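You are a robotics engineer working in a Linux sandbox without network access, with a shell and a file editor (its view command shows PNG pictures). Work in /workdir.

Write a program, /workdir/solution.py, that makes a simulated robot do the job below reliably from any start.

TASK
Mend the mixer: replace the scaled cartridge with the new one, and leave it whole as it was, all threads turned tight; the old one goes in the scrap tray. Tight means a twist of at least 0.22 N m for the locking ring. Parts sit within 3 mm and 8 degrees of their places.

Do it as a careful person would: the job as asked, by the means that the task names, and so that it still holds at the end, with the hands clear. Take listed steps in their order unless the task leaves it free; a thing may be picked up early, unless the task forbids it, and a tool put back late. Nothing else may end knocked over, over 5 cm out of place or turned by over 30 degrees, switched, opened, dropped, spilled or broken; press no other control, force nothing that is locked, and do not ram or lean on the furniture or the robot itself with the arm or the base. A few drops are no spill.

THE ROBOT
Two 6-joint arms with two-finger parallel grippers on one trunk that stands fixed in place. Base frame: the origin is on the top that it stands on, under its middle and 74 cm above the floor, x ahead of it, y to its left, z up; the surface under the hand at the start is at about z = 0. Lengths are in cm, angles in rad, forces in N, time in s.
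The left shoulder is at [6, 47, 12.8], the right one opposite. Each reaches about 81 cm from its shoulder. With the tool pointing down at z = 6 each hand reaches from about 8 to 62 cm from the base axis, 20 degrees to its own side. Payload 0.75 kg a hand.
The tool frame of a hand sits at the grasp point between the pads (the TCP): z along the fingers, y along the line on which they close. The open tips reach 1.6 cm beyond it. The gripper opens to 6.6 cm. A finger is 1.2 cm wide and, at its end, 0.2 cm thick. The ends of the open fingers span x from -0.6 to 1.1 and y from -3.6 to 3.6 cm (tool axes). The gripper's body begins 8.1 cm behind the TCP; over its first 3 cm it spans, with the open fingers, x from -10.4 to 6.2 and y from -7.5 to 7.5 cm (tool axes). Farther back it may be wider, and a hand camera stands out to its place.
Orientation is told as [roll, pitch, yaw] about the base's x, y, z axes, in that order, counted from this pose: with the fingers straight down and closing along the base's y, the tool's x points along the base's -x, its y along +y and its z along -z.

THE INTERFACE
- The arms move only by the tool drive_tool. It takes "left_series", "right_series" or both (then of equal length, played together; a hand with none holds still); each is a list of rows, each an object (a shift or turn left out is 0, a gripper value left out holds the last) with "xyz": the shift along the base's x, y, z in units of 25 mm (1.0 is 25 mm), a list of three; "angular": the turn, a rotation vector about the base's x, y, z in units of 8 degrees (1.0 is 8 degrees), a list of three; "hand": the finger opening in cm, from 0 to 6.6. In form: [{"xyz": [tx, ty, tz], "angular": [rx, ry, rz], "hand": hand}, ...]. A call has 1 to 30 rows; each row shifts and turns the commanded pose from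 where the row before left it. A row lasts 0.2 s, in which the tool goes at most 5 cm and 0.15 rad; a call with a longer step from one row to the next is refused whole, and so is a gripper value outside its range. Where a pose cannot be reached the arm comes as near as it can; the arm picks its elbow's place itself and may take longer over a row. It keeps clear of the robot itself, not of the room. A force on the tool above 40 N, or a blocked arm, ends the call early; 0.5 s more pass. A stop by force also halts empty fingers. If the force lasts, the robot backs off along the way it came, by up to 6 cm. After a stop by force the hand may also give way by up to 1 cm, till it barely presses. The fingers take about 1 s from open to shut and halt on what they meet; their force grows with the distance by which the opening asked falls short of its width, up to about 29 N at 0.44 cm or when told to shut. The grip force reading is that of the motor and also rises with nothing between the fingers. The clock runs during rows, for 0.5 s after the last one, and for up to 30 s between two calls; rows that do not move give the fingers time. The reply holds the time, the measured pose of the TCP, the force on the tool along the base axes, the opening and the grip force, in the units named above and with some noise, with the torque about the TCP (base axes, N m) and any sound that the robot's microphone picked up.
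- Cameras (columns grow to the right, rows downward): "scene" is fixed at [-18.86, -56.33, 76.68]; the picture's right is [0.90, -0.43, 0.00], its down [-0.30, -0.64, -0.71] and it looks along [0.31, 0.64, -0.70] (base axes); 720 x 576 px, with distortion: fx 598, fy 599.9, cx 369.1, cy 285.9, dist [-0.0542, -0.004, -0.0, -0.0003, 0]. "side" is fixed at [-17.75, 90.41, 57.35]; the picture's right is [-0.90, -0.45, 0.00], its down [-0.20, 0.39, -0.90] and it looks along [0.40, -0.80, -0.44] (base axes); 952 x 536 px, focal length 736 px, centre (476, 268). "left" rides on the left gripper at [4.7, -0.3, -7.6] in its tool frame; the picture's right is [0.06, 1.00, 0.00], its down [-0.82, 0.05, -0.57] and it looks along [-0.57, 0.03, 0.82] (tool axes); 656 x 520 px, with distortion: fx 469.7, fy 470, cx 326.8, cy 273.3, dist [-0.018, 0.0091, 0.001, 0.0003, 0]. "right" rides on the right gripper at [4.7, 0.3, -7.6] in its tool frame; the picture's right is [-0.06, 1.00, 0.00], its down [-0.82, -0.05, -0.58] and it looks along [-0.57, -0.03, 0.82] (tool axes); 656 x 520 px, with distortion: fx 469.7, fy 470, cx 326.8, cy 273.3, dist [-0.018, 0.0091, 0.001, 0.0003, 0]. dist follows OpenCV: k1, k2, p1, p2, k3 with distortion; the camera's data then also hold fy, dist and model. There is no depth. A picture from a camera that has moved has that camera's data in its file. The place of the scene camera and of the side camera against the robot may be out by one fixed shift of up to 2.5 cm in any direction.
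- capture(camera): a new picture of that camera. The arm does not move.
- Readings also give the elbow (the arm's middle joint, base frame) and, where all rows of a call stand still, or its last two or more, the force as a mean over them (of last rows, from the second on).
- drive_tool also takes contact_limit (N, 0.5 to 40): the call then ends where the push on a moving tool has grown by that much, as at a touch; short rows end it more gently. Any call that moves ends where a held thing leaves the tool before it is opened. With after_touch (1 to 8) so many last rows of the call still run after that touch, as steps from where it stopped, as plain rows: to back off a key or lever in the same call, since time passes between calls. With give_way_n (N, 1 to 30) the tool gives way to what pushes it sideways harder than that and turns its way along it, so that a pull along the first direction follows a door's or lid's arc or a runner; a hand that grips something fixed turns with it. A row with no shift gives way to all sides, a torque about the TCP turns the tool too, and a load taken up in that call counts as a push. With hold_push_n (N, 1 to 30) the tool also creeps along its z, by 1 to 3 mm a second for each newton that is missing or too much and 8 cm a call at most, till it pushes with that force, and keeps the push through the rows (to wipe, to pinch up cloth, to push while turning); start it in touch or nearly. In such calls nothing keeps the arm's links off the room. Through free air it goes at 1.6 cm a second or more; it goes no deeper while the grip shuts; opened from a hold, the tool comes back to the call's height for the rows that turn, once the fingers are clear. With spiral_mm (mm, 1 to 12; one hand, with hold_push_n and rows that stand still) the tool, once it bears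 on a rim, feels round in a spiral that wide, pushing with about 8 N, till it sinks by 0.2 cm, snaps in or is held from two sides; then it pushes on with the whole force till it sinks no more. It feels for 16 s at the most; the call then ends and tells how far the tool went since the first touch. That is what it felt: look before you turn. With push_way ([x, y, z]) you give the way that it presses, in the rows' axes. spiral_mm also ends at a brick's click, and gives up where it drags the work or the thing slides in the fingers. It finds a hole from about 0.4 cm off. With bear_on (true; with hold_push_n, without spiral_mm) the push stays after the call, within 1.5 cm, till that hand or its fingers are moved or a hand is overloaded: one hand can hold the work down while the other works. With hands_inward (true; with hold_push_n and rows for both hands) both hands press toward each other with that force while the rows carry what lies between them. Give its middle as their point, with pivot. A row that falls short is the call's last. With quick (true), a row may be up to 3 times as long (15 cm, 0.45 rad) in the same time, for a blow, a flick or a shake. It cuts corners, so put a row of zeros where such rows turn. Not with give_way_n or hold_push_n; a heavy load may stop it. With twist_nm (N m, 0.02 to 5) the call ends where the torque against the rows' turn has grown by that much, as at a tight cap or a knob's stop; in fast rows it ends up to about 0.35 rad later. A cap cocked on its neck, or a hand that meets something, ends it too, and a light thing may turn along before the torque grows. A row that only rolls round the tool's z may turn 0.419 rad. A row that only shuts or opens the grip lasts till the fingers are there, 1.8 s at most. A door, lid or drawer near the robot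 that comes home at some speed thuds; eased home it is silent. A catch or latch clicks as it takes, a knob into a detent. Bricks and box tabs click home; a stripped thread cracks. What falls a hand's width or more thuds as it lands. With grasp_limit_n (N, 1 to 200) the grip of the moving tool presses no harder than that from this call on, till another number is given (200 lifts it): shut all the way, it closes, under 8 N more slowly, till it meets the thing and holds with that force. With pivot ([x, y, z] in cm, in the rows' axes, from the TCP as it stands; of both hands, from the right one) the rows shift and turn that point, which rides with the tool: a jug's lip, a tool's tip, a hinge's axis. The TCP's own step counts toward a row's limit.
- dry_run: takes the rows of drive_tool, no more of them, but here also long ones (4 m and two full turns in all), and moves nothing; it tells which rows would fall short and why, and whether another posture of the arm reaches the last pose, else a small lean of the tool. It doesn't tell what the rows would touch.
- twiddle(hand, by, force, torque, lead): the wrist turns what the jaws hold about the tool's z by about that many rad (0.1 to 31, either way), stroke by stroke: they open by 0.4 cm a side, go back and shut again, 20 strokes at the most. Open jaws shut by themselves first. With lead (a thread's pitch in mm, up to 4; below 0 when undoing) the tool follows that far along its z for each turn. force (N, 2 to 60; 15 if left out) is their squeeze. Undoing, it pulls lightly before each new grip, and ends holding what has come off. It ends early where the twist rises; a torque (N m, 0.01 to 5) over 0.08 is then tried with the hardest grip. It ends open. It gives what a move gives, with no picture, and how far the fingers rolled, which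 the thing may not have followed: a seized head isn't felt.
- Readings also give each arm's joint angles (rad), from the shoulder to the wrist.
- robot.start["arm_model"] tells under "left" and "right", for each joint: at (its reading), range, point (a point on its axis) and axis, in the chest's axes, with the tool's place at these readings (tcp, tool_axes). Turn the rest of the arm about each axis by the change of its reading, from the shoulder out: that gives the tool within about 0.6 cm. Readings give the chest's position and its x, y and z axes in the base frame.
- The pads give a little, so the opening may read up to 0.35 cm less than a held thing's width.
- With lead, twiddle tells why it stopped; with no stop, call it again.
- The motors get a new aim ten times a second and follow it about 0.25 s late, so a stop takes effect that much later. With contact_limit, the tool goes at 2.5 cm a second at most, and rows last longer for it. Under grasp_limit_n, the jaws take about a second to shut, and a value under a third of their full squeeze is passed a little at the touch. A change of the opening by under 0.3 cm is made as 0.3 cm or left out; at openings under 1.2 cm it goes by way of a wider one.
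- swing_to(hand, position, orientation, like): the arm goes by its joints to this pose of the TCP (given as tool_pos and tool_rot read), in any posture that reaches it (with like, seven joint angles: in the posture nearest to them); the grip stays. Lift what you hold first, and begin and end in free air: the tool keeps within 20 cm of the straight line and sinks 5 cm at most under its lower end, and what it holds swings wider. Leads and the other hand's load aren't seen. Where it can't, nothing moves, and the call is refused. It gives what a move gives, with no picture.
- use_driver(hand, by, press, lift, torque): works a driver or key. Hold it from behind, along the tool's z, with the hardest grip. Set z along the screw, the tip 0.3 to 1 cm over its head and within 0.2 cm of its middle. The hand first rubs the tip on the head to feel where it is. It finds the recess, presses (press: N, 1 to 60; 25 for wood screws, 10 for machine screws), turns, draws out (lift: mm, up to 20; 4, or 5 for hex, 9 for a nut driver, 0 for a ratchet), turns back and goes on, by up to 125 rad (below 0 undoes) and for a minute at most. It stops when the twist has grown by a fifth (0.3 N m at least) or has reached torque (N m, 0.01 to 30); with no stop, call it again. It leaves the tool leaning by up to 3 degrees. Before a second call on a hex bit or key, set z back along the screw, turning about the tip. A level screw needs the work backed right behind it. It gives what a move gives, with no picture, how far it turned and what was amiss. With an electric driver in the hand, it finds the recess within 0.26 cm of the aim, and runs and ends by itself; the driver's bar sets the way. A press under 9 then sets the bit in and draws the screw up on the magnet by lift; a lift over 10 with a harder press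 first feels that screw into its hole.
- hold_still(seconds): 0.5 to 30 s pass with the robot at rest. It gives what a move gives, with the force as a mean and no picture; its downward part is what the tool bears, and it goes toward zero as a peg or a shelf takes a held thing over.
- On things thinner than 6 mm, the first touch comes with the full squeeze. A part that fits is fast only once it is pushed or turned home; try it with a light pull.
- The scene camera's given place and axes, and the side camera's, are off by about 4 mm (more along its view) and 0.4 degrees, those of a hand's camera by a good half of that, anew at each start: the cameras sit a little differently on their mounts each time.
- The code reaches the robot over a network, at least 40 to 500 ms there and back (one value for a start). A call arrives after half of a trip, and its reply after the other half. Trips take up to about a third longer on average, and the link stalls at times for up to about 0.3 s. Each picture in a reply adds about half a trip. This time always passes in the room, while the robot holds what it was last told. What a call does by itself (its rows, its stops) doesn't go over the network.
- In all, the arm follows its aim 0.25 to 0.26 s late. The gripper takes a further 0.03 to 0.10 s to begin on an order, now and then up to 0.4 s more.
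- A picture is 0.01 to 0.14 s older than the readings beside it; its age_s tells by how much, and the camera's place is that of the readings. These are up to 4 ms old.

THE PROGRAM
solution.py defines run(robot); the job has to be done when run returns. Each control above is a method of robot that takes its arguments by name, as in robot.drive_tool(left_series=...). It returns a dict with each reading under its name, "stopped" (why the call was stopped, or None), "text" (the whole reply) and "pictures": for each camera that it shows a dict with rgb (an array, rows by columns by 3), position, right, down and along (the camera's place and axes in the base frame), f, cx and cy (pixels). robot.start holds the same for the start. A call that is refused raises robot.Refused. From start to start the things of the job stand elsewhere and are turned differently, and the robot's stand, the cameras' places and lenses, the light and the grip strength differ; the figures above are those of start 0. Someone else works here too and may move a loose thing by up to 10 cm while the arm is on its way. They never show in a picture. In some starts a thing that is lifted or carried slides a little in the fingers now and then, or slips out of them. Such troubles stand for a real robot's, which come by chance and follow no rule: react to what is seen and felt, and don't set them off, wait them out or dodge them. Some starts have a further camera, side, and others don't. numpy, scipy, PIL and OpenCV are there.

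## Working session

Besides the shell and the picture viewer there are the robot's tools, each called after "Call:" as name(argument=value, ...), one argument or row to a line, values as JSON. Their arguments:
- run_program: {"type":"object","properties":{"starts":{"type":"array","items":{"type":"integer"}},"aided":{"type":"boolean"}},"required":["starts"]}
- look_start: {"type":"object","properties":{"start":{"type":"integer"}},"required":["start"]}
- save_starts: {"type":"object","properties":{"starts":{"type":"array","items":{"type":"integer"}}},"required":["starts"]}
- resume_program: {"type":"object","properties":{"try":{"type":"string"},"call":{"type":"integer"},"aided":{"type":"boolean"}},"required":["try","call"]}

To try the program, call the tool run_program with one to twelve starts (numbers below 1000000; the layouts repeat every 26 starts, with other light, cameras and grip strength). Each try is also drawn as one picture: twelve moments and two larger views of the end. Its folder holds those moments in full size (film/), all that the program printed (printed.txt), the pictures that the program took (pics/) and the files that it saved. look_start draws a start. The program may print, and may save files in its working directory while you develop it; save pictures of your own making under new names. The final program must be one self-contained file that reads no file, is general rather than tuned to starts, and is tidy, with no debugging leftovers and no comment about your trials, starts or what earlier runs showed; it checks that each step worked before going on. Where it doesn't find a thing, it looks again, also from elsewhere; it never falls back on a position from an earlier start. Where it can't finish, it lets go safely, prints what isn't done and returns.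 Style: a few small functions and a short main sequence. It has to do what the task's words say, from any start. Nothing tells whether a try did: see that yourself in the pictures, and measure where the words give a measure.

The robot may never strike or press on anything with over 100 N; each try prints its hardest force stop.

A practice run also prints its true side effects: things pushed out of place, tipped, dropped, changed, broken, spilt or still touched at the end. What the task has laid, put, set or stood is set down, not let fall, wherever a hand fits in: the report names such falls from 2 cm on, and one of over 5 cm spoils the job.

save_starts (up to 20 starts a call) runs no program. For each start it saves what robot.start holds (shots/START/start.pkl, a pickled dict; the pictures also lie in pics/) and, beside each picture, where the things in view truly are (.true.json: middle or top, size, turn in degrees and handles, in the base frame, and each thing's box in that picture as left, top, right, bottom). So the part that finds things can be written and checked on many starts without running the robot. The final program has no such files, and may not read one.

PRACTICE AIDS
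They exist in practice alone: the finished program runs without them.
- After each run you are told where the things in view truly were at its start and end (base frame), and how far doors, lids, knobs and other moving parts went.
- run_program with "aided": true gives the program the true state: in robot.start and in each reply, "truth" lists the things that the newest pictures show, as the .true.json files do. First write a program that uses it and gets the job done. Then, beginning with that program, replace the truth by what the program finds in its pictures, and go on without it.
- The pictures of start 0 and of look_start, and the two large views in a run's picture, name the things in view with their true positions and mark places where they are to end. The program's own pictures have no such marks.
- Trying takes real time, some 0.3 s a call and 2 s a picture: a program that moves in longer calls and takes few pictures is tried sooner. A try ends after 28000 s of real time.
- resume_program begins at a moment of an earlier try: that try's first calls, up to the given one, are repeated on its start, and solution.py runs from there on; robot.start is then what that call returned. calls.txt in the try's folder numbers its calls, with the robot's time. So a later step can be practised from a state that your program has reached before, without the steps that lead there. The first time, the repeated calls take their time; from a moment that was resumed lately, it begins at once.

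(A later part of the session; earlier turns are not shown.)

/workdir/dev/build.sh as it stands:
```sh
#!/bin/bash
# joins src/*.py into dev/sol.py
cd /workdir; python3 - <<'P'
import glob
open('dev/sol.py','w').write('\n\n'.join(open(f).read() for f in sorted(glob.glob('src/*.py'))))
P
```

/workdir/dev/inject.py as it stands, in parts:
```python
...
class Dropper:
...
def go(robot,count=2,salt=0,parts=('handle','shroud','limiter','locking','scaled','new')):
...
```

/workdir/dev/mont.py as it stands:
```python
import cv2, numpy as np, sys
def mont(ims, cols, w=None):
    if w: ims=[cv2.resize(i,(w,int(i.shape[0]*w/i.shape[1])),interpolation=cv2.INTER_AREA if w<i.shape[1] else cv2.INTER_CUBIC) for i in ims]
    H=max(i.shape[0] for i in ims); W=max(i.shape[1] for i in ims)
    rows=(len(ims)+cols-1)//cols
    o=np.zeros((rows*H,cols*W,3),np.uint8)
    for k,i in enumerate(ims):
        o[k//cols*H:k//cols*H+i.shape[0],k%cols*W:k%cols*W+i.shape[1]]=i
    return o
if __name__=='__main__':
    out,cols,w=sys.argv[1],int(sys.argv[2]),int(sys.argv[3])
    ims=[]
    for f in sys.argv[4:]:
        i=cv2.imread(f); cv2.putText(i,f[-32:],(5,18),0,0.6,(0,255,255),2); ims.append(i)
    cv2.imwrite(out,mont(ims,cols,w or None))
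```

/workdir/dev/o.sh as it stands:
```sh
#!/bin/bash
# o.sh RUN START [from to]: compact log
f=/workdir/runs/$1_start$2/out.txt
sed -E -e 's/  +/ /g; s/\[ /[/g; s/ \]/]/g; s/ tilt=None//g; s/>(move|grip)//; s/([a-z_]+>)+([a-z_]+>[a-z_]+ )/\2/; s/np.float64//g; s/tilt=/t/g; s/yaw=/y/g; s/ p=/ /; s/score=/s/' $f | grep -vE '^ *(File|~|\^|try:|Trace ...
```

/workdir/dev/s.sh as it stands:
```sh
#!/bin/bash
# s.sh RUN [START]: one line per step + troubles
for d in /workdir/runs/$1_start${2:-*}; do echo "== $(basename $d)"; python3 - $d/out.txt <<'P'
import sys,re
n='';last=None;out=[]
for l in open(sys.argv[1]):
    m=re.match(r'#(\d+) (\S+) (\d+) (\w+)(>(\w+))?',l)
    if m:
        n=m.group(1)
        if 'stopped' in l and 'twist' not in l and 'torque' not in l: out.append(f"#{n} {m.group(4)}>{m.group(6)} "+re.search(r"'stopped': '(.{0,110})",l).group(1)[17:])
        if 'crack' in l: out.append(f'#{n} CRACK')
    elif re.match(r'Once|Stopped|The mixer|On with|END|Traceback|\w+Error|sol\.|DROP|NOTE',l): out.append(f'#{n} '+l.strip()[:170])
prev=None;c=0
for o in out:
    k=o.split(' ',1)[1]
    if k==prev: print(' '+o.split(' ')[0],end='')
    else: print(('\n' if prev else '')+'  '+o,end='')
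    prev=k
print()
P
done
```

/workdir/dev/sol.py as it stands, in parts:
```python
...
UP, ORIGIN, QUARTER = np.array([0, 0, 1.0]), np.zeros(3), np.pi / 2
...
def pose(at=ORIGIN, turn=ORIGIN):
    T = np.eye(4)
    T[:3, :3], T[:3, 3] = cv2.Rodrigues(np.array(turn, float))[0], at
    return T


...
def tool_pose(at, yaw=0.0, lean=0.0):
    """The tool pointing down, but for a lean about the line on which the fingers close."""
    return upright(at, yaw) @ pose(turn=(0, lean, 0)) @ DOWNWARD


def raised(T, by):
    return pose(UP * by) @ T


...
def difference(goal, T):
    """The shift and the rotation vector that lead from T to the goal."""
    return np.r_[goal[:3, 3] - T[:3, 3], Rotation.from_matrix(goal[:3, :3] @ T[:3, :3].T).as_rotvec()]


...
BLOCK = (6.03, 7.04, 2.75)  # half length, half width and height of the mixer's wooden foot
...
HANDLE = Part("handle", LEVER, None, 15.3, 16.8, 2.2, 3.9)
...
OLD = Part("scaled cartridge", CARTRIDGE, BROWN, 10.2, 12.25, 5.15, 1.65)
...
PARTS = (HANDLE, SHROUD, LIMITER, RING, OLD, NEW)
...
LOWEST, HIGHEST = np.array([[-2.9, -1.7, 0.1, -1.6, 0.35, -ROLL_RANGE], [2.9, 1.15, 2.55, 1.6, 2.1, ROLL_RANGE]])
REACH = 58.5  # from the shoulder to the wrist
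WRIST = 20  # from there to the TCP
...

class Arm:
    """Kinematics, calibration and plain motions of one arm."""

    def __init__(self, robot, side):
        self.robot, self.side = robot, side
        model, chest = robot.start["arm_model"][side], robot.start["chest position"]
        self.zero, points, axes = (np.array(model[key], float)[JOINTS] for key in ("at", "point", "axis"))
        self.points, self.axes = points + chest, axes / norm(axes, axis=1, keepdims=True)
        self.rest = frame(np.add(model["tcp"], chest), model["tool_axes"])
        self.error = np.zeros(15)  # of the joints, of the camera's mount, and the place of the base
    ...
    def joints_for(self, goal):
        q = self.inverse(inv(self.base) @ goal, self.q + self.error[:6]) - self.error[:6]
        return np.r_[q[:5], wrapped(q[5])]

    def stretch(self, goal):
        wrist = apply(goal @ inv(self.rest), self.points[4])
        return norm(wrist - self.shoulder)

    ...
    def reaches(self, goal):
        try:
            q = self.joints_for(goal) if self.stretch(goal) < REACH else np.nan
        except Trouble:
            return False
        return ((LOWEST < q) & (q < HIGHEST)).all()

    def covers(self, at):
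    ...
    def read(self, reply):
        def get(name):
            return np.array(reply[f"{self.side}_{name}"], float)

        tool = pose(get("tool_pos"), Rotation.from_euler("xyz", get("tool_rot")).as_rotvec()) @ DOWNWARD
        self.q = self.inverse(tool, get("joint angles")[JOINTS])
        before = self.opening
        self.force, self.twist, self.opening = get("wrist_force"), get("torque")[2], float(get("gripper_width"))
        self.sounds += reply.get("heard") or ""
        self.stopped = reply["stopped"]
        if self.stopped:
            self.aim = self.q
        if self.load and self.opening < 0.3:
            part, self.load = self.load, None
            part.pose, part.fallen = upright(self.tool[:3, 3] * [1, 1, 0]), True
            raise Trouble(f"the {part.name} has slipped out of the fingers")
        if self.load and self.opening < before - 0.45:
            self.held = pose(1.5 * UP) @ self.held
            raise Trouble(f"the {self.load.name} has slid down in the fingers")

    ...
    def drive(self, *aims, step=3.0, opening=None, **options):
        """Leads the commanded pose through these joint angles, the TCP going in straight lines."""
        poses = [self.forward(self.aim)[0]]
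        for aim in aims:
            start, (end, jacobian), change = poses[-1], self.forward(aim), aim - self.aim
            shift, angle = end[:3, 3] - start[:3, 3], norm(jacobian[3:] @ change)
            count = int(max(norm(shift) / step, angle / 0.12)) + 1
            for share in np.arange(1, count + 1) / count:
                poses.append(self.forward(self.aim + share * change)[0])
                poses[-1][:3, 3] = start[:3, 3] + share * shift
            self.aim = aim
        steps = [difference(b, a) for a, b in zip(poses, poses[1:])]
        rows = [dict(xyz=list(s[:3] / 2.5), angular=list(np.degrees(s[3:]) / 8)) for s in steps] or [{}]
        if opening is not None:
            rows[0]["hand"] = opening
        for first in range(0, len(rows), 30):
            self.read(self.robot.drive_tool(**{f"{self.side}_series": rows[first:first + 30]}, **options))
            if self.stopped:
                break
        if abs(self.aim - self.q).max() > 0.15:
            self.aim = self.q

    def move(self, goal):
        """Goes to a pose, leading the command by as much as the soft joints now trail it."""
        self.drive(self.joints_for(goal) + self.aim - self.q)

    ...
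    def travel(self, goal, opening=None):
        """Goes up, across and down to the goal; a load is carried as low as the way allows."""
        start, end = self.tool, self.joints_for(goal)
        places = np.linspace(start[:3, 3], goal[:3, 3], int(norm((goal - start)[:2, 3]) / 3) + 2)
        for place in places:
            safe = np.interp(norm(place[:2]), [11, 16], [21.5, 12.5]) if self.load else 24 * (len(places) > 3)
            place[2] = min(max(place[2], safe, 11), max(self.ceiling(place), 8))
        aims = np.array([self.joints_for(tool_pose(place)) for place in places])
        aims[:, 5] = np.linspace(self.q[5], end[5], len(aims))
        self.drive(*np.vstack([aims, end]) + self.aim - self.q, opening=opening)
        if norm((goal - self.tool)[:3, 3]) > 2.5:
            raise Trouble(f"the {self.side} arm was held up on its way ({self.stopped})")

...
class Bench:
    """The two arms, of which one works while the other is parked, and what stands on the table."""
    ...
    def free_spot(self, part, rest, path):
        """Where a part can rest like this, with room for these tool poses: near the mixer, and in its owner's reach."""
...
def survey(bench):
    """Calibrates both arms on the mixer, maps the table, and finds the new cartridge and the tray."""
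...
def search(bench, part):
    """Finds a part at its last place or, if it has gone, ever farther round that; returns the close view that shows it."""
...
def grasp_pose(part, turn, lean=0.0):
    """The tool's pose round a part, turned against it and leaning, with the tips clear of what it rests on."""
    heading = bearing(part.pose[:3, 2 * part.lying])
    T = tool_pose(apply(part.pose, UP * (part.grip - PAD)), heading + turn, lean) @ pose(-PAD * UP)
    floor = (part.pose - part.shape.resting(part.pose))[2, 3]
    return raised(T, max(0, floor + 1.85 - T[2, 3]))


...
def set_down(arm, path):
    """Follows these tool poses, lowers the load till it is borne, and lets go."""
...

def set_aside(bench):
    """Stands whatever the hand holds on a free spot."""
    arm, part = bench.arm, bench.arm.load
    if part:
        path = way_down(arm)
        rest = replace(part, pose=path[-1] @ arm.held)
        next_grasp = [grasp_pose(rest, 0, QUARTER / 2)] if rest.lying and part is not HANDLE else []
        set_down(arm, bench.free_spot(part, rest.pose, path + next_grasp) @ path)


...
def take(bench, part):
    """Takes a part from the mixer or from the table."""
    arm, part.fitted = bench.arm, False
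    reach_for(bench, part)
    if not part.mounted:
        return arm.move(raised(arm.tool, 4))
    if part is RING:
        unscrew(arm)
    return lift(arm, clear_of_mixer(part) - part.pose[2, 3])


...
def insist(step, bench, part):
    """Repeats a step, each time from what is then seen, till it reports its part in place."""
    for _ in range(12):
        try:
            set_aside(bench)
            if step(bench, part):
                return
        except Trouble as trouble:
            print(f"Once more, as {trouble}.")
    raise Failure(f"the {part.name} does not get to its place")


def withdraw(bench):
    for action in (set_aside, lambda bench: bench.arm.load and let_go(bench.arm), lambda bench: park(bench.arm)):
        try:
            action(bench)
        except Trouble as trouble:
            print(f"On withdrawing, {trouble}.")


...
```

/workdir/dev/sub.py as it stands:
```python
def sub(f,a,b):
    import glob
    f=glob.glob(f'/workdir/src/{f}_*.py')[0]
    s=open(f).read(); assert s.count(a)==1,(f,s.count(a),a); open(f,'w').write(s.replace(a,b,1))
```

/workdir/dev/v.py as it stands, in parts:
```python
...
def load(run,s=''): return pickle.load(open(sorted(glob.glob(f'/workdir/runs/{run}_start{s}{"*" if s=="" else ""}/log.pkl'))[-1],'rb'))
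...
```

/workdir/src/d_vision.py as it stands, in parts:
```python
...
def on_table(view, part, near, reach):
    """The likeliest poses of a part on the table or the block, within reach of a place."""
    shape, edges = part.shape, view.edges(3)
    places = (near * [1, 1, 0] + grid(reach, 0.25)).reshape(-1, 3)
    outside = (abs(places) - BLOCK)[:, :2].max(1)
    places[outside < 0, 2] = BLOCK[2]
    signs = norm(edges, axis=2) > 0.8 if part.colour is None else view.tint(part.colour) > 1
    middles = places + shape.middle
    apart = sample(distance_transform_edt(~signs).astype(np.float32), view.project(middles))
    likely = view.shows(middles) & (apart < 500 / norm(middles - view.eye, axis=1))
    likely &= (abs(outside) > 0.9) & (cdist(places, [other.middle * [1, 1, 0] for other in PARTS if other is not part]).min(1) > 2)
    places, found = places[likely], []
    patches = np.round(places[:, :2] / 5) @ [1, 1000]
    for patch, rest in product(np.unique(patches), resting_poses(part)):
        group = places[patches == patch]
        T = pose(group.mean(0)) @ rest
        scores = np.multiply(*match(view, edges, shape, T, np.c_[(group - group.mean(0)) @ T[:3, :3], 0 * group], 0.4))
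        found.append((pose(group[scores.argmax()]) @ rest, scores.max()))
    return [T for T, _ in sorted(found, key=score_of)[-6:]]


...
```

View /workdir/out/a.png

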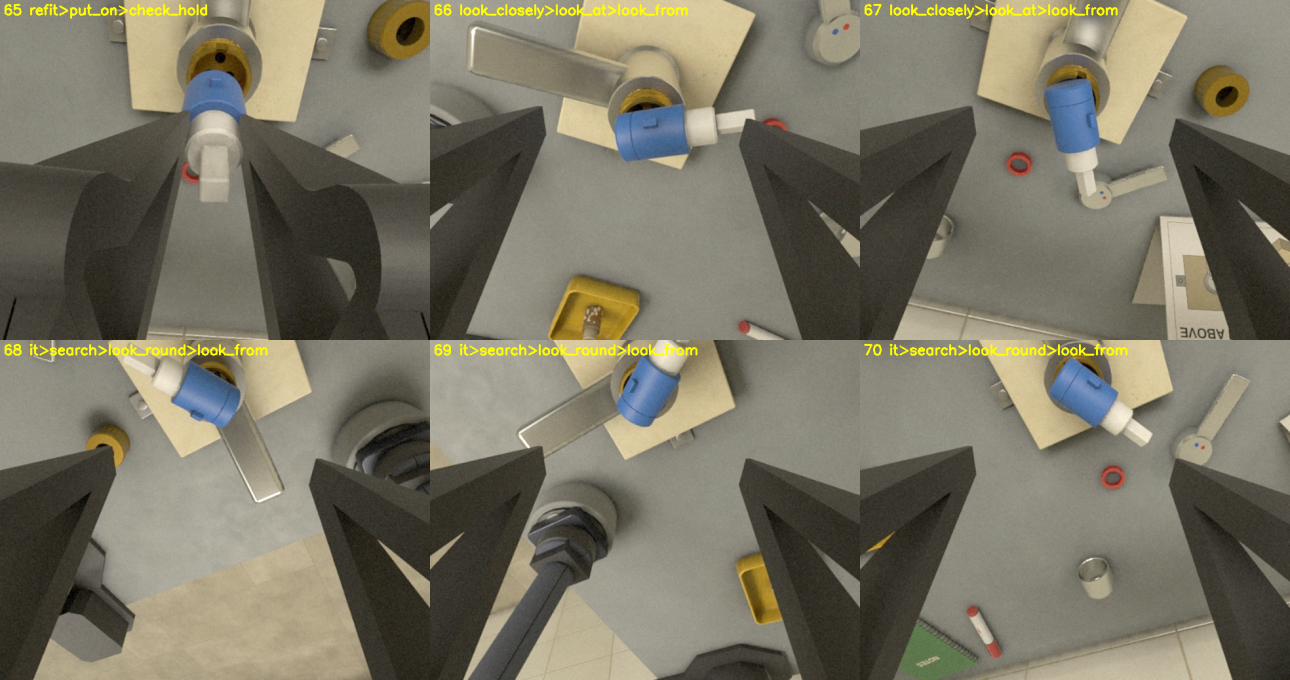

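```bash
cd /workdir/dev && python3 - <<'E'
from v import *
for s,ns in((15,(450,452,462,463,464)),(14,(571,573,585,586,587))):
    D=load('026',s); L=D['L']; L.load=None
    for c in D['calls']:
        if c['n'] in ns: print(s,c['n'],c['q'],c['aim'],'span',norm((c['tool'][:3,3]-L.shoulder)[:2]).round(1),'z',c['tool'][2,3].round(1),'stretch',round(L.stretch(c['tool']),1))
print(L.points, L.shoulder)
for z in (2,5,8,11,14,17,20,24,28):
    ok=[sp for sp in range(5,40) if L.reaches(tool_pose(L.shoulder*[1,1,0]+[sp*.7,-sp*.714,z],-.8))]
    print(z,ok[0],L.joints_for(tool_pose(L.shoulder*[1,1,0]+[ok[0]*.7,-ok[0]*.714,z],-.8)))
import pickle
S=pickle.load(open('/workdir/shots/0/start.pkl','rb')); print(S['arm_model']['left']['range'])
E
grep -h "out of reach" ../runs/02[3-6]*/out.txt | sed -E 's/.*(row [0-9]+: [^;]*);.*/\1/' | sort | uniq -c
```

```text
15 450 [ 0.22 -0.58  2.1  -0.03  1.67  2.64] [ 0.19 -0.6   2.13 -0.01  1.63  2.61] span 18.1 z 22.7 stretch 35.1
15 452 [-0.32  0.09  2.33  0.16  1.49  0.14] [-0.34  0.12  2.32  0.15  1.48  0.11] span 15.4 z 5.1 stretch 29.1
15 462 [-0.29  0.18  2.4   0.15  1.37  0.12] [-0.3   0.22  2.4   0.14  1.36  0.09] span 13.6 z 1.8 stretch 27.3
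15 463 [-0.3   0.15  2.4   0.15  1.42  0.12] [-0.3   0.09  2.37  0.14  1.51  0.12] span 13.2 z 3.0 stretch 27.3
15 464 [-0.3   0.15  2.4   0.15  1.42  0.12] [ 1.25  0.72  1.07 -0.7   1.78 -1.03] span 13.2 z 3.1 stretch 27.3
14 571 [ 1.25 -0.57  2.09 -0.06  1.6   2.6 ] [ 1.24 -0.57  2.1  -0.06  1.58  2.6 ] span 18.7 z 22.7 stretch 35.1
14 573 [ 0.7  -0.    2.29  0.11  1.52  0.16] [ 0.7  -0.    2.29  0.11  1.52  0.16] span 16.5 z 7.8 stretch 30.2
14 585 [0.72 0.16 2.38 0.14 1.37 0.14] [0.71 0.18 2.39 0.14 1.37 0.14] span 14.3 z 2.8 stretch 27.6
14 586 [0.72 0.13 2.38 0.14 1.38 0.14] [0.71 0.06 2.35 0.14 1.52 0.17] span 14.3 z 3.4 stretch 27.7
14 587 [0.72 0.13 2.38 0.14 1.39 0.14] [ 2.16 -0.2   2.47 -1.1   1.04  2.11] span 14.3 z 3.4 stretch 27.7
[[ 6.01 47.02  7.99]
 [ 6.01 47.02 12.79]
 [10.28 42.09 42.67]
 [22.79 27.65 48.62]
 [29.04 20.44 51.59]
 [28.89 20.6  41.12]] [-9.68 35.23 12.79]
2 22 [ 0.81 -0.15  2.52 -0.06  0.77 -0.02]
5 20 [ 0.81 -0.31  2.54 -0.06  0.91 -0.02]
8 18 [ 0.81 -0.46  2.53 -0.06  1.07 -0.02]
11 15 [ 0.81 -0.64  2.53 -0.06  1.25 -0.02]
14 9 [ 0.81 -0.94  2.55 -0.06  1.53 -0.02]
17 5 [ 0.81 -1.11  2.49 -0.06  1.76 -0.02]
20 5 [ 0.81 -1.08  2.38 -0.06  1.84 -0.02]
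24 5 [ 0.81 -1.03  2.23 -0.06  1.94 -0.02]
28 5 [ 0.81 -0.97  2.08 -0.06  2.03 -0.02]
[[-3.05433, 3.05433], [-1.81514, 1.22173], [0.0, 0.0], [0.03491, 3.10669], [-3.05433, 3.05433], [-1.8326, 2.19911], [-3.05433, 3.05433]]
      4 row 1: the arm would meet the robot's body
```

```bash
cd /workdir/dev && python3 - <<'E'
from sub import sub
sub('c','''REACH = 58.5''','''FOLD = 3.83  # of the elbow and the wrist together, beyond which the hand meets its own arm
REACH = 58.5''')
sub('c','''        return ((LOWEST < q) & (q < HIGHEST)).all()
''','''        return ((LOWEST < q) & (q < HIGHEST)).all() and q[2] + q[4] < FOLD
''')
sub('c','''        except Trouble:
            return False
''','''        except Trouble:
            return False
''')
sub('c','''            q = self.joints_for(goal) if self.stretch(goal) < REACH else np.nan
''','''            q = self.joints_for(goal) if self.stretch(goal) < REACH else HIGHEST
''')
sub('c','''        self.stopped = reply["stopped"]
''','''        self.stopped = reply["stopped"] or "out of reach" in reply["text"]
''')
sub('c','''        steps = [difference(b, a) for a, b in zip(poses, poses[1:])]
        rows = [dict(xyz=list(s[:3] / 2.5), angular=list(np.degrees(s[3:]) / 8)) for s in steps] or [{}]
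''','''        rows = [row for a, b in zip(poses, poses[1:]) for row in rows_for(difference(b, a))] or [{}]
''')
sub('c','''class Arm:
''','''def rows_for(step):
    count = int(norm(step[3:]) / 0.145) + 1
    return [dict(xyz=list(step[:3] / 2.5 / count), angular=list(np.degrees(step[3:]) / 8 / count)) for _ in range(count)]


class Arm:
''')
sub('c','''        """Goes up, across and down to the goal; a load is carried as low as the way allows."""''','''        """Goes up, across and down to the goal, round the arm's own base; a load is carried as low as the way allows."""''')
sub('c','''        for place in places:
''','''        for place in places:
            outward = (place - self.shoulder) * [1, 1, 0]
            place += outward * max(0, 21 / norm(outward) - 1)
''')
sub('c','''arm was held up on its way ({self.stopped})")''','''arm was held up on its way")''')
sub('d','''    places[outside < 0, 2] = BLOCK[2]
''','''    places[:, 2] = np.select([norm(places, axis=1) < 2.3, outside < 0], [OLD.mouth, BLOCK[2]])
''')
sub('d','''a part on the table or the block, within''','''a part on the table, the block or the empty socket, within''')
sub('f','''        next_grasp = [grasp_pose(rest, 0, QUARTER / 2)] if rest.lying and part is not HANDLE else []
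        set_down(arm, bench.free_spot(part, rest.pose, path + next_grasp) @ path)''','''        next_grasp = grasp_pose(rest, 0, QUARTER / 2) if rest.lying and part is not HANDLE else tool_pose(path[-1][:3, 3])
        set_down(arm, bench.free_spot(part, rest.pose, [*path, next_grasp]) @ path)''')
sub('g','''        return arm.move(raised(arm.tool, 4))
''','''        return arm.move(arm.tool @ pose(-4 * UP))
''')
sub('g','''            set_aside(bench)
            if step''','''            set_aside(bench)
            for other in PARTS:
                if other.fallen:
                    search(bench, other)
            if step''')
sub('g','''        except Trouble as trouble:
            print(f"On withdrawing''','''        except (Trouble, bench.arm.robot.Refused) as trouble:
            print(f"On withdrawing''')
E
./build.sh; python3 - <<'E'
import pickle
S=pickle.load(open('/workdir/shots/0/start.pkl','rb')); print(S.keys()); print(S['text'][:300])
E
cat >> inject.py <<'E'
def cycle(robot,names,rounds,salt=0):
    """takes the named parts off and puts them on again, dropping the last one in every round"""
    seed=int(abs(sum(robot.start['left_tool_pos'])+sum(robot.start['right_tool_pos']))*100)+salt
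    rng=np.random.default_rng(seed); d=Dropper(robot,[],seed)
    def f(r):
        b=sol.Bench(r); sol.survey(b); ps=[getattr(sol,n) for n in names]
        for p in ps[:-1]: sol.insist(sol.remove,b,p)
        p=ps[-1]
        try:
            for i in range(rounds):
                sol.set_aside(b)
                d.count={}; d.plan=[(hook.KEY[p.name],['set_down+travel','set_down+travel','put_on+travel'][rng.integers(3)],1)]
                sol.insist(sol.remove,b,p); sol.insist(sol.refit,b,p); print('NOTE round',i,'done')
        except sol.Failure as e: print('Stopped',e)
        sol.withdraw(b)
    hook.go(d,f)
E
cat > ../solution.py <<'E'
import sys; sys.path.insert(0,'/workdir/dev')
import inject
def run(robot): inject.cycle(robot, ['HANDLE'], 5, 0)
E
```

```text
dict_keys(['stopped', 'text', 't', 'left_tool_pos', 'left_tool_rot', 'left_wrist_force', 'left_torque', 'left_gripper_width', 'left_grip_force', 'left_joint angles', 'left_elbow', 'right_tool_pos', 'right_tool_rot', 'right_wrist_force', 'right_torque', 'right_gripper_width', 'right_grip_force', 'right_joint angles', 'right_elbow', 'chest position', 'chest axes', 'pictures', 'arm_model'])
t: 0.0
left_tool_pos: [29.26, 19.99, 31.63]
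left_tool_rot: [0.016, 0.014, -0.004]
left_wrist_force: [0.6, -0.2, 0.4]
left_torque: [0.01, -0.01, 0.01]
left_gripper_width: 6.61
left_grip_force: 0.1
left_joint angles: [0.859, 0.052, 0.0, 1.21, 0.002, 1.902, 0.855]
left_elbow: [10.89, 41.3, 42.49]
right
```

Call:
run_program(
  starts=[0,1,2,3,5,7,13,15],
  aided=true,
)

```text
start 0: the program ran to its end; ended at 630 s after 165 calls; force stops 3, the hardest at 47 N; side effects: none; picture: runs/027_start0/film.png
truly, at the start (base frame, cm): new cartridge middle [23.8, -2.8, 3.3], turned -170.0 degrees; mixer shroud middle [16.0, 7.0, 13.0], turned -90.0 degrees; mixer handle middle [13.0, 7.0, 16.5], turned -90.0 degrees; scrap top [11.6, -23.1, 0.4], turned 97.0 degrees; mixer leaflet middle [46.0, 37.6, 13.3], turned -86.0 degrees; scrap tray middle [11.6, -23.1, 1.4], turned 97.0 degrees; marker pen middle [49.0, -26.0, 0.9], turned -15.0 degrees
truly, at the end (base frame, cm): new cartridge middle [23.8, -2.8, 3.3], turned -170.0 degrees; heat limiter middle [16.0, 7.0, 14.4], turned -90.0 degrees; mixer shroud middle [16.0, 7.0, 13.0], turned -81.0 degrees; mixer handle middle [27.3, 4.0, 1.2], turned -88.0 degrees; scaled cartridge middle [15.8, 7.0, 13.5], turned -90.0 degrees; scrap top [11.6, -23.1, 0.4], turned 97.0 degrees; scrap tray middle [11.6, -23.1, 1.4], turned 97.0 degrees; mixer leaflet middle [46.0, 37.6, 13.3], turned -86.0 degrees; marker pen middle [49.0, -26.0, 0.9], turned -15.0 degrees; notebook middle [47.0, -41.0, 0.7], turned -82.0 degrees

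start 1: the program ran to its end; ended at 1126 s after 358 calls; force stops 3, the hardest at 60 N; side effects: none; picture: runs/027_start1/film.png
truly, at the start (base frame, cm): new cartridge middle [9.3, -5.0, 3.3], turned 5.0 degrees; mixer shroud middle [16.0, 12.0, 13.0], turned -90.0 degrees; mixer handle middle [13.0, 12.0, 16.5], turned -90.0 degrees; scrap top [19.0, -13.9, 0.4], turned -108.0 degrees; mixer leaflet middle [40.0, 49.9, 13.3], turned -79.0 degrees; notebook middle [47.0, -36.0, 0.7], turned -82.0 degrees
truly, at the end (base frame, cm): new cartridge middle [9.3, -5.0, 3.3], turned 5.0 degrees; heat limiter middle [16.0, 11.9, 14.4], turned -90.0 degrees; locking ring middle [16.0, 12.0, 12.6], turned -90.0 degrees; mixer shroud middle [16.1, 11.9, 13.0], turned -89.0 degrees; mixer handle middle [12.8, 26.4, 1.2], turned 5.0 degrees; scaled cartridge middle [15.8, 12.0, 13.5], turned -90.0 degrees; scrap top [19.0, -13.9, 0.4], turned -108.0 degrees; scrap tray middle [19.0, -13.9, 1.4], turned -108.0 degrees; mixer leaflet middle [40.0, 49.9, 13.3], turned -79.0 degrees; notebook middle [47.0, -36.0, 0.7], turned -82.0 degrees

start 2: the program ran to its end; ended at 1011 s after 310 calls; force stops 0; side effects: none; picture: runs/027_start2/film.png
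truly, at the start (base frame, cm): new cartridge middle [3.5, -13.3, 3.3], turned -155.0 degrees; mixer shroud middle [16.0, 12.0, 13.0], turned -90.0 degrees; mixer handle middle [13.0, 12.0, 16.5], turned -90.0 degrees; scrap top [20.0, -23.0, 0.4], turned -94.0 degrees; notebook middle [47.0, -36.0, 0.7], turned -82.0 degrees; mixer leaflet middle [36.4, 51.8, 13.3], turned -85.0 degrees; scrap tray middle [20.0, -23.0, 1.4], turned -94.0 degrees
truly, at the end (base frame, cm): new cartridge middle [3.5, -13.3, 3.3], turned -155.0 degrees; heat limiter middle [16.0, 12.0, 14.4], turned -90.0 degrees; mixer shroud middle [16.0, 12.0, 13.0], turned -90.0 degrees; mixer handle middle [-0.5, 33.7, 1.2], turned -110.0 degrees; scaled cartridge middle [15.8, 12.0, 13.5], turned -90.0 degrees; scrap top [20.0, -23.0, 0.4], turned -94.0 degrees; scrap tray middle [20.0, -23.0, 1.4], turned -94.0 degrees; mixer leaflet middle [36.4, 51.8, 13.3], turned -85.0 degrees; notebook middle [47.0, -36.0, 0.7], turned -82.0 degrees

start 3: the program ran to its end; ended at 987 s after 264 calls; force stops 0; side effects: mx handle on the floor; picture: runs/027_start3/film.png
truly, at the start (base frame, cm): new cartridge middle [21.6, 2.6, 3.3], turned -23.0 degrees; mixer shroud middle [16.0, 12.0, 13.0], turned -90.0 degrees; mixer handle middle [13.0, 12.0, 16.5], turned -90.0 degrees; scrap top [20.0, -23.0, 0.4], turned -94.0 degrees; mixer leaflet middle [33.6, 51.7, 13.3], turned -73.0 degrees; notebook middle [47.0, -36.0, 0.7], turned -82.0 degrees; scrap tray middle [20.0, -23.0, 1.4], turned -94.0 degrees
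truly, at the end (base frame, cm): new cartridge middle [21.6, 2.6, 3.3], turned -23.0 degrees; heat limiter middle [16.0, 12.0, 14.4], turned -90.0 degrees; mixer shroud middle [16.0, 12.0, 13.0], turned -90.0 degrees; mixer handle middle [-14.2, 49.5, -72.8], turned -35.0 degrees; scaled cartridge middle [15.8, 12.0, 13.5], turned -90.0 degrees; scrap top [20.0, -23.0, 0.4], turned -94.0 degrees; scrap tray middle [20.0, -23.0, 1.4], turned -94.0 degrees; mixer leaflet middle [33.6, 51.7, 13.3], turned -73.0 degrees; notebook middle [47.0, -36.0, 0.7], turned -82.0 degrees

start 5: the program ran to its end; ended at 2010 s after 402 calls; force stops 0; side effects: none; picture: runs/027_start5/film.png
truly, at the start (base frame, cm): new cartridge middle [7.1, -19.3, 3.3], turned 154.0 degrees; mixer shroud middle [16.0, 12.0, 13.0], turned -90.0 degrees; mixer handle middle [13.0, 12.0, 16.5], turned -90.0 degrees; scrap top [18.6, -5.9, 0.4], turned 87.0 degrees; mixer leaflet middle [37.1, 32.0, 13.3], turned -91.0 degrees; notebook middle [47.0, -36.0, 0.7], turned -82.0 degrees
truly, at the end (base frame, cm): new cartridge middle [7.1, -19.3, 3.3], turned 154.0 degrees; heat limiter middle [16.0, 12.0, 14.4], turned -90.0 degrees; mixer shroud middle [16.0, 12.0, 13.0], turned -90.0 degrees; mixer handle middle [15.8, 27.0, 1.6], turned -16.0 degrees; scaled cartridge middle [15.8, 12.0, 13.5], turned -90.0 degrees; scrap top [18.6, -5.9, 0.4], turned 87.0 degrees; mixer leaflet middle [37.1, 32.0, 13.3], turned -91.0 degrees; scrap tray middle [18.6, -5.9, 1.4], turned 87.0 degrees; notebook middle [47.0, -36.0, 0.7], turned -82.0 degrees

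start 7: the program ran to its end; ended at 985 s after 243 calls; force stops 0; side effects: none; picture: runs/027_start7/film.png
truly, at the start (base frame, cm): new cartridge middle [5.8, -13.6, 3.3], turned 79.0 degrees; mixer shroud middle [16.0, 2.0, 13.0], turned -90.0 degrees; mixer handle middle [13.0, 2.0, 16.5], turned -90.0 degrees; scrap top [20.0, -33.0, 0.4], turned -94.0 degrees; mixer leaflet middle [32.1, 36.9, 13.3], turned -88.0 degrees; notebook middle [47.0, -46.0, 0.7], turned -82.0 degrees; scrap tray middle [20.0, -33.0, 1.4], turned -94.0 degrees; marker pen middle [49.0, -31.0, 0.9], turned -15.0 degrees
truly, at the end (base frame, cm): new cartridge middle [5.8, -13.6, 3.3], turned 79.0 degrees; heat limiter middle [16.0, 2.0, 14.4], turned -90.0 degrees; mixer shroud middle [16.0, 2.0, 13.0], turned -90.0 degrees; mixer handle middle [13.6, 9.2, 2.5], turned 18.0 degrees; scaled cartridge middle [15.8, 2.0, 13.5], turned -90.0 degrees; scrap top [20.0, -33.0, 0.4], turned -94.0 degrees; mixer leaflet middle [32.1, 36.9, 13.3], turned -88.0 degrees; scrap tray middle [20.0, -33.0, 1.4], turned -94.0 degrees; marker pen middle [49.0, -31.0, 0.9], turned -15.0 degrees

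start 13: the program ran to its end; ended at 438 s after 130 calls; force stops 0; side effects: none; picture: runs/027_start13/film.png
truly, at the start (base frame, cm): new cartridge middle [1.8, 14.9, 3.3], turned -48.0 degrees; mixer shroud middle [16.0, 12.0, 13.0], turned -90.0 degrees; mixer handle middle [13.0, 12.0, 16.5], turned -90.0 degrees; scrap top [15.3, -13.2, 0.4], turned -127.0 degrees; mixer leaflet middle [39.9, 37.9, 13.3], turned -110.0 degrees; notebook middle [47.0, -36.0, 0.7], turned -82.0 degrees
truly, at the end (base frame, cm): new cartridge middle [1.8, 14.9, 3.3], turned -48.0 degrees; heat limiter middle [16.0, 12.0, 14.4], turned -90.0 degrees; mixer shroud middle [16.0, 12.0, 13.0], turned -90.0 degrees; mixer handle middle [10.4, 32.6, 1.2], turned -35.0 degrees; scaled cartridge middle [15.8, 12.0, 13.5], turned -90.0 degrees; scrap top [15.3, -13.2, 0.4], turned -127.0 degrees; mixer leaflet middle [39.9, 37.9, 13.3], turned -110.0 degrees; scrap tray middle [15.3, -13.2, 1.4], turned -127.0 degrees; notebook middle [47.0, -36.0, 0.7], turned -82.0 degrees; marker pen middle [49.0, -21.0, 0.9], turned -15.0 degrees

start 15: the program ran to its end; ended at 1555 s after 414 calls; force stops 0; side effects: none; picture: runs/027_start15/film.png
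truly, at the start (base frame, cm): new cartridge middle [15.4, -0.5, 3.3], turned -81.0 degrees; mixer shroud middle [16.0, 12.0, 13.0], turned -90.0 degrees; mixer handle middle [13.0, 12.0, 16.5], turned -90.0 degrees; scrap top [11.7, -19.2, 0.4], turned -170.0 degrees; mixer leaflet middle [40.3, 32.8, 13.3], turned -99.0 degrees; notebook middle [47.0, -36.0, 0.7], turned -82.0 degrees
truly, at the end (base frame, cm): new cartridge middle [15.4, -0.5, 3.3], turned -81.0 degrees; heat limiter middle [16.0, 12.0, 14.4], turned -90.0 degrees; mixer shroud middle [16.0, 12.0, 13.0], turned -90.0 degrees; mixer handle middle [15.5, 19.1, 3.2], turned -136.0 degrees; scaled cartridge middle [15.8, 12.0, 13.5], turned -90.0 degrees; scrap top [11.7, -19.2, 0.4], turned -170.0 degrees; scrap tray middle [11.7, -19.2, 1.4], turned -170.0 degrees; mixer leaflet middle [40.3, 32.8, 13.3], turned -99.0 degrees; notebook middle [47.0, -36.0, 0.7], turned -82.0 degrees
```

```bash
cd /workdir; dev/s.sh 027 | sed -e 's/(practice drop): the held thing left the tool.. T://; s/Once more, as//' | grep -v "DROP\|slipped out" | cut -c1-150
```

```text
== 027_start0
  #66 set_aside>set_down  handle [14.3  -2.9   0.05] yaw=2 tilt=180
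  #88 refit>take  (left hand): the force on the tool passed its limit at 42 N (the readings are from after the
  #88  the left arm was held up on its way.
  #91 refit>take  (left hand): the force on the tool passed its limit at 42 N (the readings are from after the
  #91  the left arm was held up on its way.
  #94 refit>take  (left hand): the force on the tool passed its limit at 47 N (the readings are from after the
  #94  the left arm was held up on its way.
  #138  the left hand does not get at the handle.
  #162 Stopped the handle is nowhere to be seen
  #163 END real 2149 calls 163
== 027_start1
  #99 refit>put_on  handle [ 8.81 31.29  0.05] yaw=86 tilt=180
  #195 NOTE round 0 done
  #244 refit>put_on  handle [-3.46 17.39  0.05] yaw=95 tilt=180
  #266 refit>take  (left hand): the force on the tool passed its limit at 45 N (the readings are from after the
  #266  the left arm was held up on its way.
  #269 refit>take  (left hand): the force on the tool passed its limit at 60 N (the readings are from after the
  #269  the left arm was held up on its way.
  #282 refit>take  (left hand): the force on the tool passed its limit at 57 N (the readings are from after the
  #282  the left arm was held up on its way.
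  #353 Stopped the handle is nowhere to be seen
  #354 END real 3403 calls 354
== 027_start13
  #69 set_aside>set_down  handle [-3.88 23.06  0.05] yaw=55 tilt=180
  #127 Stopped the handle is nowhere to be seen
  #128 END real 1585 calls 128
== 027_start15
  #96 refit>put_on  handle [12.13 35.32  0.05] yaw=12 tilt=0
  #169 NOTE round 0 done
  #217 refit>put_on  handle [1.58 4.94 2.05] yaw=-46 tilt=43
  #265  the left arm was held up on its way. #316
  #409 Stopped the handle is nowhere to be seen
  #410 END real 4232 calls 410
== 027_start2
  #67 set_aside>set_down  handle [12.93  4.19  0.05] yaw=-76 tilt=0
  #130 NOTE round 0 done
  #180 refit>put_on  handle [-13.68  20.67   0.05] yaw=-20 tilt
  #208  the left hand does not get at the handle. #210 #253
  #305 Stopped the handle is nowhere to be seen
  #306 END real 3629 calls 306
== 027_start3
  #101 refit>put_on  handle [-28.48  39.96 -73.95] yaw=55 tilt=
  #179  the left arm was held up on its way. #252 #253 #254 #255 #256 #257 #258 #259 #260 #261
  #261 Stopped the handle does not get to its place
  #262 END real 3559 calls 262
== 027_start5
  #98 refit>put_on  handle [ 0.63 17.88  0.45] yaw=74 tilt=90
  #157  the left arm was held up on its way. #214 #272 #329
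  #399 Stopped the handle is nowhere to be seen
  #400 END real 5128 calls 400
== 027_start7
  #94 refit>put_on  handle [-3.33 10.05  1.35] yaw=108 tilt=17
  #123  the hand met something on its way to the handle. #177
  #239 Stopped the handle is nowhere to be seen
  #241 END real 3437 calls 241
```

```bash
cd /workdir; nproc; W=200 dev/o.sh 027 0 64 140 | grep -v ">push\|>steer" | cut -c1-210 | head -90
```

```text
2
#64 l 124 take>lift [-0.03 0.17 18.86] t[-0.5 0.1] y-1 F=[-1. 3.8 -5.2] Tz=-0.03 w=3.89 foot=[-0.05 0.12 16.73] T: handle [0. 0.1 16.65] y0 t1
#65 l 125 take>lift [0.13 0.16 19.81] t[-0.1 0.4] y-1 F=[-0.5 1.9 -6.4] Tz=-0.12 w=3.89 foot=[0.13 0.11 17.68] T: handle [0.2 0.1 17.55] y0 t1
DROP ('handle', 'set_down+travel', 1) row 9 of 15
#66 l 130 set_down>travel [11.18 10.75 14.79] t[0.9 -1.2] y-41 F=[1.2 -1.1 3.8] Tz=0.03 w=0.0 foot=[11.18 10.65 12.66] {'stopped': 'stopped in row 1 (practice drop): the held thing left the tool'} T: 
Once more, as the handle has slipped out of the fingers.
#67 l 132 look_from>travel [9.96 12.33 14.4] t[-0.7 0.7] y-54 F=[4.1 -6.4 1.1] Tz=0.04 w=6.58 
#68 VIEW 26 look_at>look_from 
 locate handle v26 [7.88 7.69 0.01] y12.1 t[-0. -0.] up=1.0 s0.30
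#69 l 139 look_from>travel [9.52 10.23 15.19] t[0.1 0.3] y37 F=[-3.4 8.1 -2.4] Tz=-0.12 w=6.58 
#70 VIEW 27 look_at>look_from 
 locate handle v27 [11.18 10.75 0.] y-0.0 t[0. 0.] up=1.0 s0.00
#71 l 146 look_from>travel [10.74 10.41 23.13] t[-1. 0.3] y-158 F=[-2.6 1.3 -5.4] Tz=0.09 w=6.58 
#72 l 148 look_from>travel [11.02 10.52 24.87] t[-0.6 0.] y168 F=[-4.7 3.2 -4.6] Tz=0.11 w=6.58 
#73 VIEW 28 look_round>look_from T: sca [-0.05 0. 10.2] y0 t0
#74 l 152 look_from>travel [11.44 10.71 24.94] t[-0.1 -0.] y-101 F=[2.3 -3.8 0.9] Tz=-0.14 w=6.58 
#75 VIEW 29 look_round>look_from T: limiter [0. 0. 13.95] y0 t0
#76 l 156 look_from>travel [11.43 10.9 25.17] t[0.3 -0.2] y-8 F=[5.9 -6.8 2.8] Tz=-0.07 w=6.58 
#77 VIEW 30 look_round>look_from 
#78 l 160 look_from>travel [11.19 10.98 25.18] t[-0.1 0.3] y83 F=[1.7 -0.9 -0.2] Tz=-0.11 w=6.58 
#79 VIEW 31 look_round>look_from 
 locate handle v28 [8.43 -3.43 2.31] y1.8 t[-0. -0.2] up=-1.0 s0.87
 locate handle v29 [8.31 -3.32 2.3] y1.3 t[-0. -0.1] up=-1.0 s0.98
 locate handle v30 [8.2 -3.51 2.28] y1.5 t[-0.1 -0.1] up=-1.0 s0.98
 locate handle v31 [21.12 27.84 -0.03] y95.4 t[-0.1 -0.] up=1.0 s0.56
#80 l 196 look_from>travel [7.75 -1.63 21.19] t[0.3 -0.8] y-67 F=[2.8 -4.7 3.7] Tz=0.11 w=6.58 
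#81 VIEW 32 look_at>look_from 
 locate handle v32 [8.26 -3.2 2.28] y1.6 t[-0.1 -0.1] up=-1.0 s0.99
#82 l 204 look_from>travel [15.53 29.82 22.23] t[-0.1 -0.3] y-22 F=[5.2 -2.7 3.3] Tz=0.01 w=6.58 
#83 VIEW 33 look_at>look_from 
 locate handle v33 [21.3 27.62 0.02] y94.2 t[-0. 0.] up=1.0 s0.50
#84 l 212 look_from>travel [7.6 -1.07 21.17] t[0.1 -0.3] y-67 F=[1.6 -1.3 4.3] Tz=0.03 w=6.58 
#85 VIEW 34 look_at>look_from T: ring [0. 0. 11.2] y0 t0
 locate handle v34 [8.28 -3.21 2.28] y1.7 t[-0. -0.1] up=-1.0 s0.99
#86 l 218 look_from>travel [7.48 -1.1 20.8] t[-0.1 0.] y-67 F=[-2.2 5.2 0.6] Tz=0.05 w=6.58 
#87 VIEW 35 look_at>look_from 
 locate handle v35 [8.28 -3.16 2.27] y1.6 t[-0.1 -0.1] up=-1.0 s0.99
 best_grasp ((0.0), (0.7853981633974483))
#88 l 227 reach_for>travel [5.72 -5.27 13.58] t[20.2 -0.7] y-148 F=[1.5 -1.9 2.] Tz=0.06 w=5.77 {'stopped': 'stopped in row 17 (left hand): the force on the tool passed its limit at 42 N (the readings
Once more, as the left arm was held up on its way.
#89 l 231 look_from>travel [7.24 -1.29 20.02] t[-0.6 2.] y-67 F=[-0.8 0.3 -4.5] Tz=-0.09 w=6.61 {'heard': 'pop'} T: shroud [0. 0. 10.9] y-2 t0
#90 VIEW 36 look_at>look_from 
 locate handle v36 [8.25 -3.2 2.29] y1.7 t[-0. -0.1] up=-1.0 s0.99
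 best_grasp ((0.0), (0.7853981633974483))
#91 l 240 reach_for>travel [5.99 -4.81 14.19] t[22. -1.1] y-151 F=[-0.1 2.5 -2.7] Tz=0.03 w=5.8 {'stopped': 'stopped in row 18 (left hand): the force on the tool passed its limit at 42 N (the readings
Once more, as the left arm was held up on its way.
#92 l 244 look_from>travel [7.22 -1.47 20.06] t[-0.2 2.5] y-67 F=[-0.2 0.4 -3.8] Tz=-0.1 w=6.61 
#93 VIEW 37 look_at>look_from 
 locate handle v37 [8.27 -3.2 2.28] y1.6 t[-0.1 -0.] up=-1.0 s0.99
 best_grasp ((0.0), (0.7853981633974483))
#94 l 253 reach_for>travel [6.11 -4.6 14.18] t[21. -1.3] y-150 F=[0.4 -3.1 2.8] Tz=0.11 w=5.8 {'stopped': 'stopped in row 17 (left hand): the force on the tool passed its limit at 47 N (the readings a
Once more, as the left arm was held up on its way.
#95 l 257 look_from>travel [7.29 -1.47 20.04] t[-0.1 2.1] y-68 F=[-0.1 -2.1 -3.6] Tz=-0.11 w=6.61 
#96 VIEW 38 look_at>look_from 
 locate handle v38 [8.28 -3.18 2.26] y1.6 t[-0. -0.1] up=-1.0 s0.99
#97 l 267 look_from>travel [8.41 -3.04 26.01] t[-1.2 -1.2] y156 F=[-6.4 10.7 -7.1] Tz=0.11 w=6.61 
#98 VIEW 39 look_round>look_from 
#99 l 271 look_from>travel [8.81 -3.22 24.43] t[0.7 0.1] y-114 F=[1.9 -5.5 0.9] Tz=-0.11 w=6.61 
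#100 VIEW 40 look_round>look_from 
#101 l 275 look_from>travel [8.16 -2.87 25.17] t[0.4 1.1] y-22 F=[-2.9 6.7 -6.4] Tz=-0.11 w=6.61 
#102 VIEW 41 look_round>look_from 
#103 l 279 look_from>travel [7.76 -3.23 25.52] t[-0.9 0.1] y69 F=[-3.8 7.4 -3.5] Tz=-0.09 w=6.61 
#104 VIEW 42 look_round>look_from 
 locate handle v39 [8.44 -3.27 2.34] y101.4 t[-0. 0.1] up=-1.0 s0.81
 locate handle v40 [8.34 -3.18 2.31] y1.9 t[-0.1 -0.2] up=-1.0 s1.00
 locate handle v41 [8.19 -3.25 2.29] y1.8 t[-0. -0.1] up=-1.0 s0.99
 locate handle v42 [8.33 -3.39 2.33] y1.7 t[-0.1 0.] up=-1.0 s0.98
#105 l 314 look_from>travel [7.77 -1.52 20.34] t[0.8 -0.9] y-67 F=[4.3 -10.9 3.3] Tz=0.08 w=6.61 
#106 VIEW 43 look_at>look_from 
 locate handle v43 [8.27 -3.2 2.29] y1.7 t[-0. -0.1] up=-1.0 s0.99
#107 l 324 look_from>travel [18.02 14.17 24.98] t[-1.8 -0.6] y180 F=[3.2 -3.6 0.3] Tz=0.07 w=6.61 
#108 VIEW 44 look_round>look_from 
#109 l 331 look_from>travel [18.3 14.65 25.48] t[1.9 0.9] y3 F=[-5. 5.6 -4.5] Tz=-0.09 w=6.61 
#110 VIEW 45 look_round>look_from 
 locate handle v44 [7.37 5.06 2.29] y-179.5 t[-0. -0.] up=-1.0 s0.59
 locate handle v45 [22.98 21.67 2.27] y81.2 t[-0. 0.] up=-1.0 s0.61
#111 l 364 look_from>travel [6.77 6.64 21.17] t[0.1 -0.9] y-63 F=[2.6 -4.4 3.3] Tz=0.06 w=6.61 
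#112 VIEW 46 look_at>look_from 
 locate handle v46 [6.85 8.54 0.02] y91.4 t[-0.1 -0.1] up=1.0 s0.57
#113 l 374 look_from>travel [5.47 4.63 20.89] t[-0.7 1.4] y27 F=[-2.9 8. -3.6] Tz=-0.13 w=6.61 
#114 VIEW 47 look_at>look_from 
 locate handle v47 [7.13 6.7 -0.04] y89.9 t[-0.1 -0.] up=1.0 s0.44
#115 l 381 look_from>travel [17.2 19.2 21.96] t[0.7 0.] y17 F=[5.3 -5.8 2.8] Tz=0.11 w=6.61 
#116 VIEW 48 look_at>look_from 
 locate handle v48 [23.05 21.4 2.25] y79.4 t[0. 0.1] up=-1.0 s0.57
#117 l 389 look_from>travel [17.76 11.69 25.18] t[-0.8 0.2] y63 F=[-6.1 7. -5.8] Tz=-0.07 w=6.61 
#118 VIEW 49 look_at>look_from 
 locate handle v49 [22.62 21.82 0.01] y-78.5 t[0. -0.1] up=1.0 s0.54
#119 l 401 look_from>travel [4.49 13.07 24.98] t[0.1 -2.] y-123 F=[5.4 -5.7 2.9] Tz=0.09 w=6.61 
#120 l 404 look_from>travel [-1.61 13.77 24.98] t[-1.2 -1.1] y150 F=[1.9 -6.1 3.5] Tz=0.06 w=6.61 
#121 VIEW 50 look_round>look_from 
```

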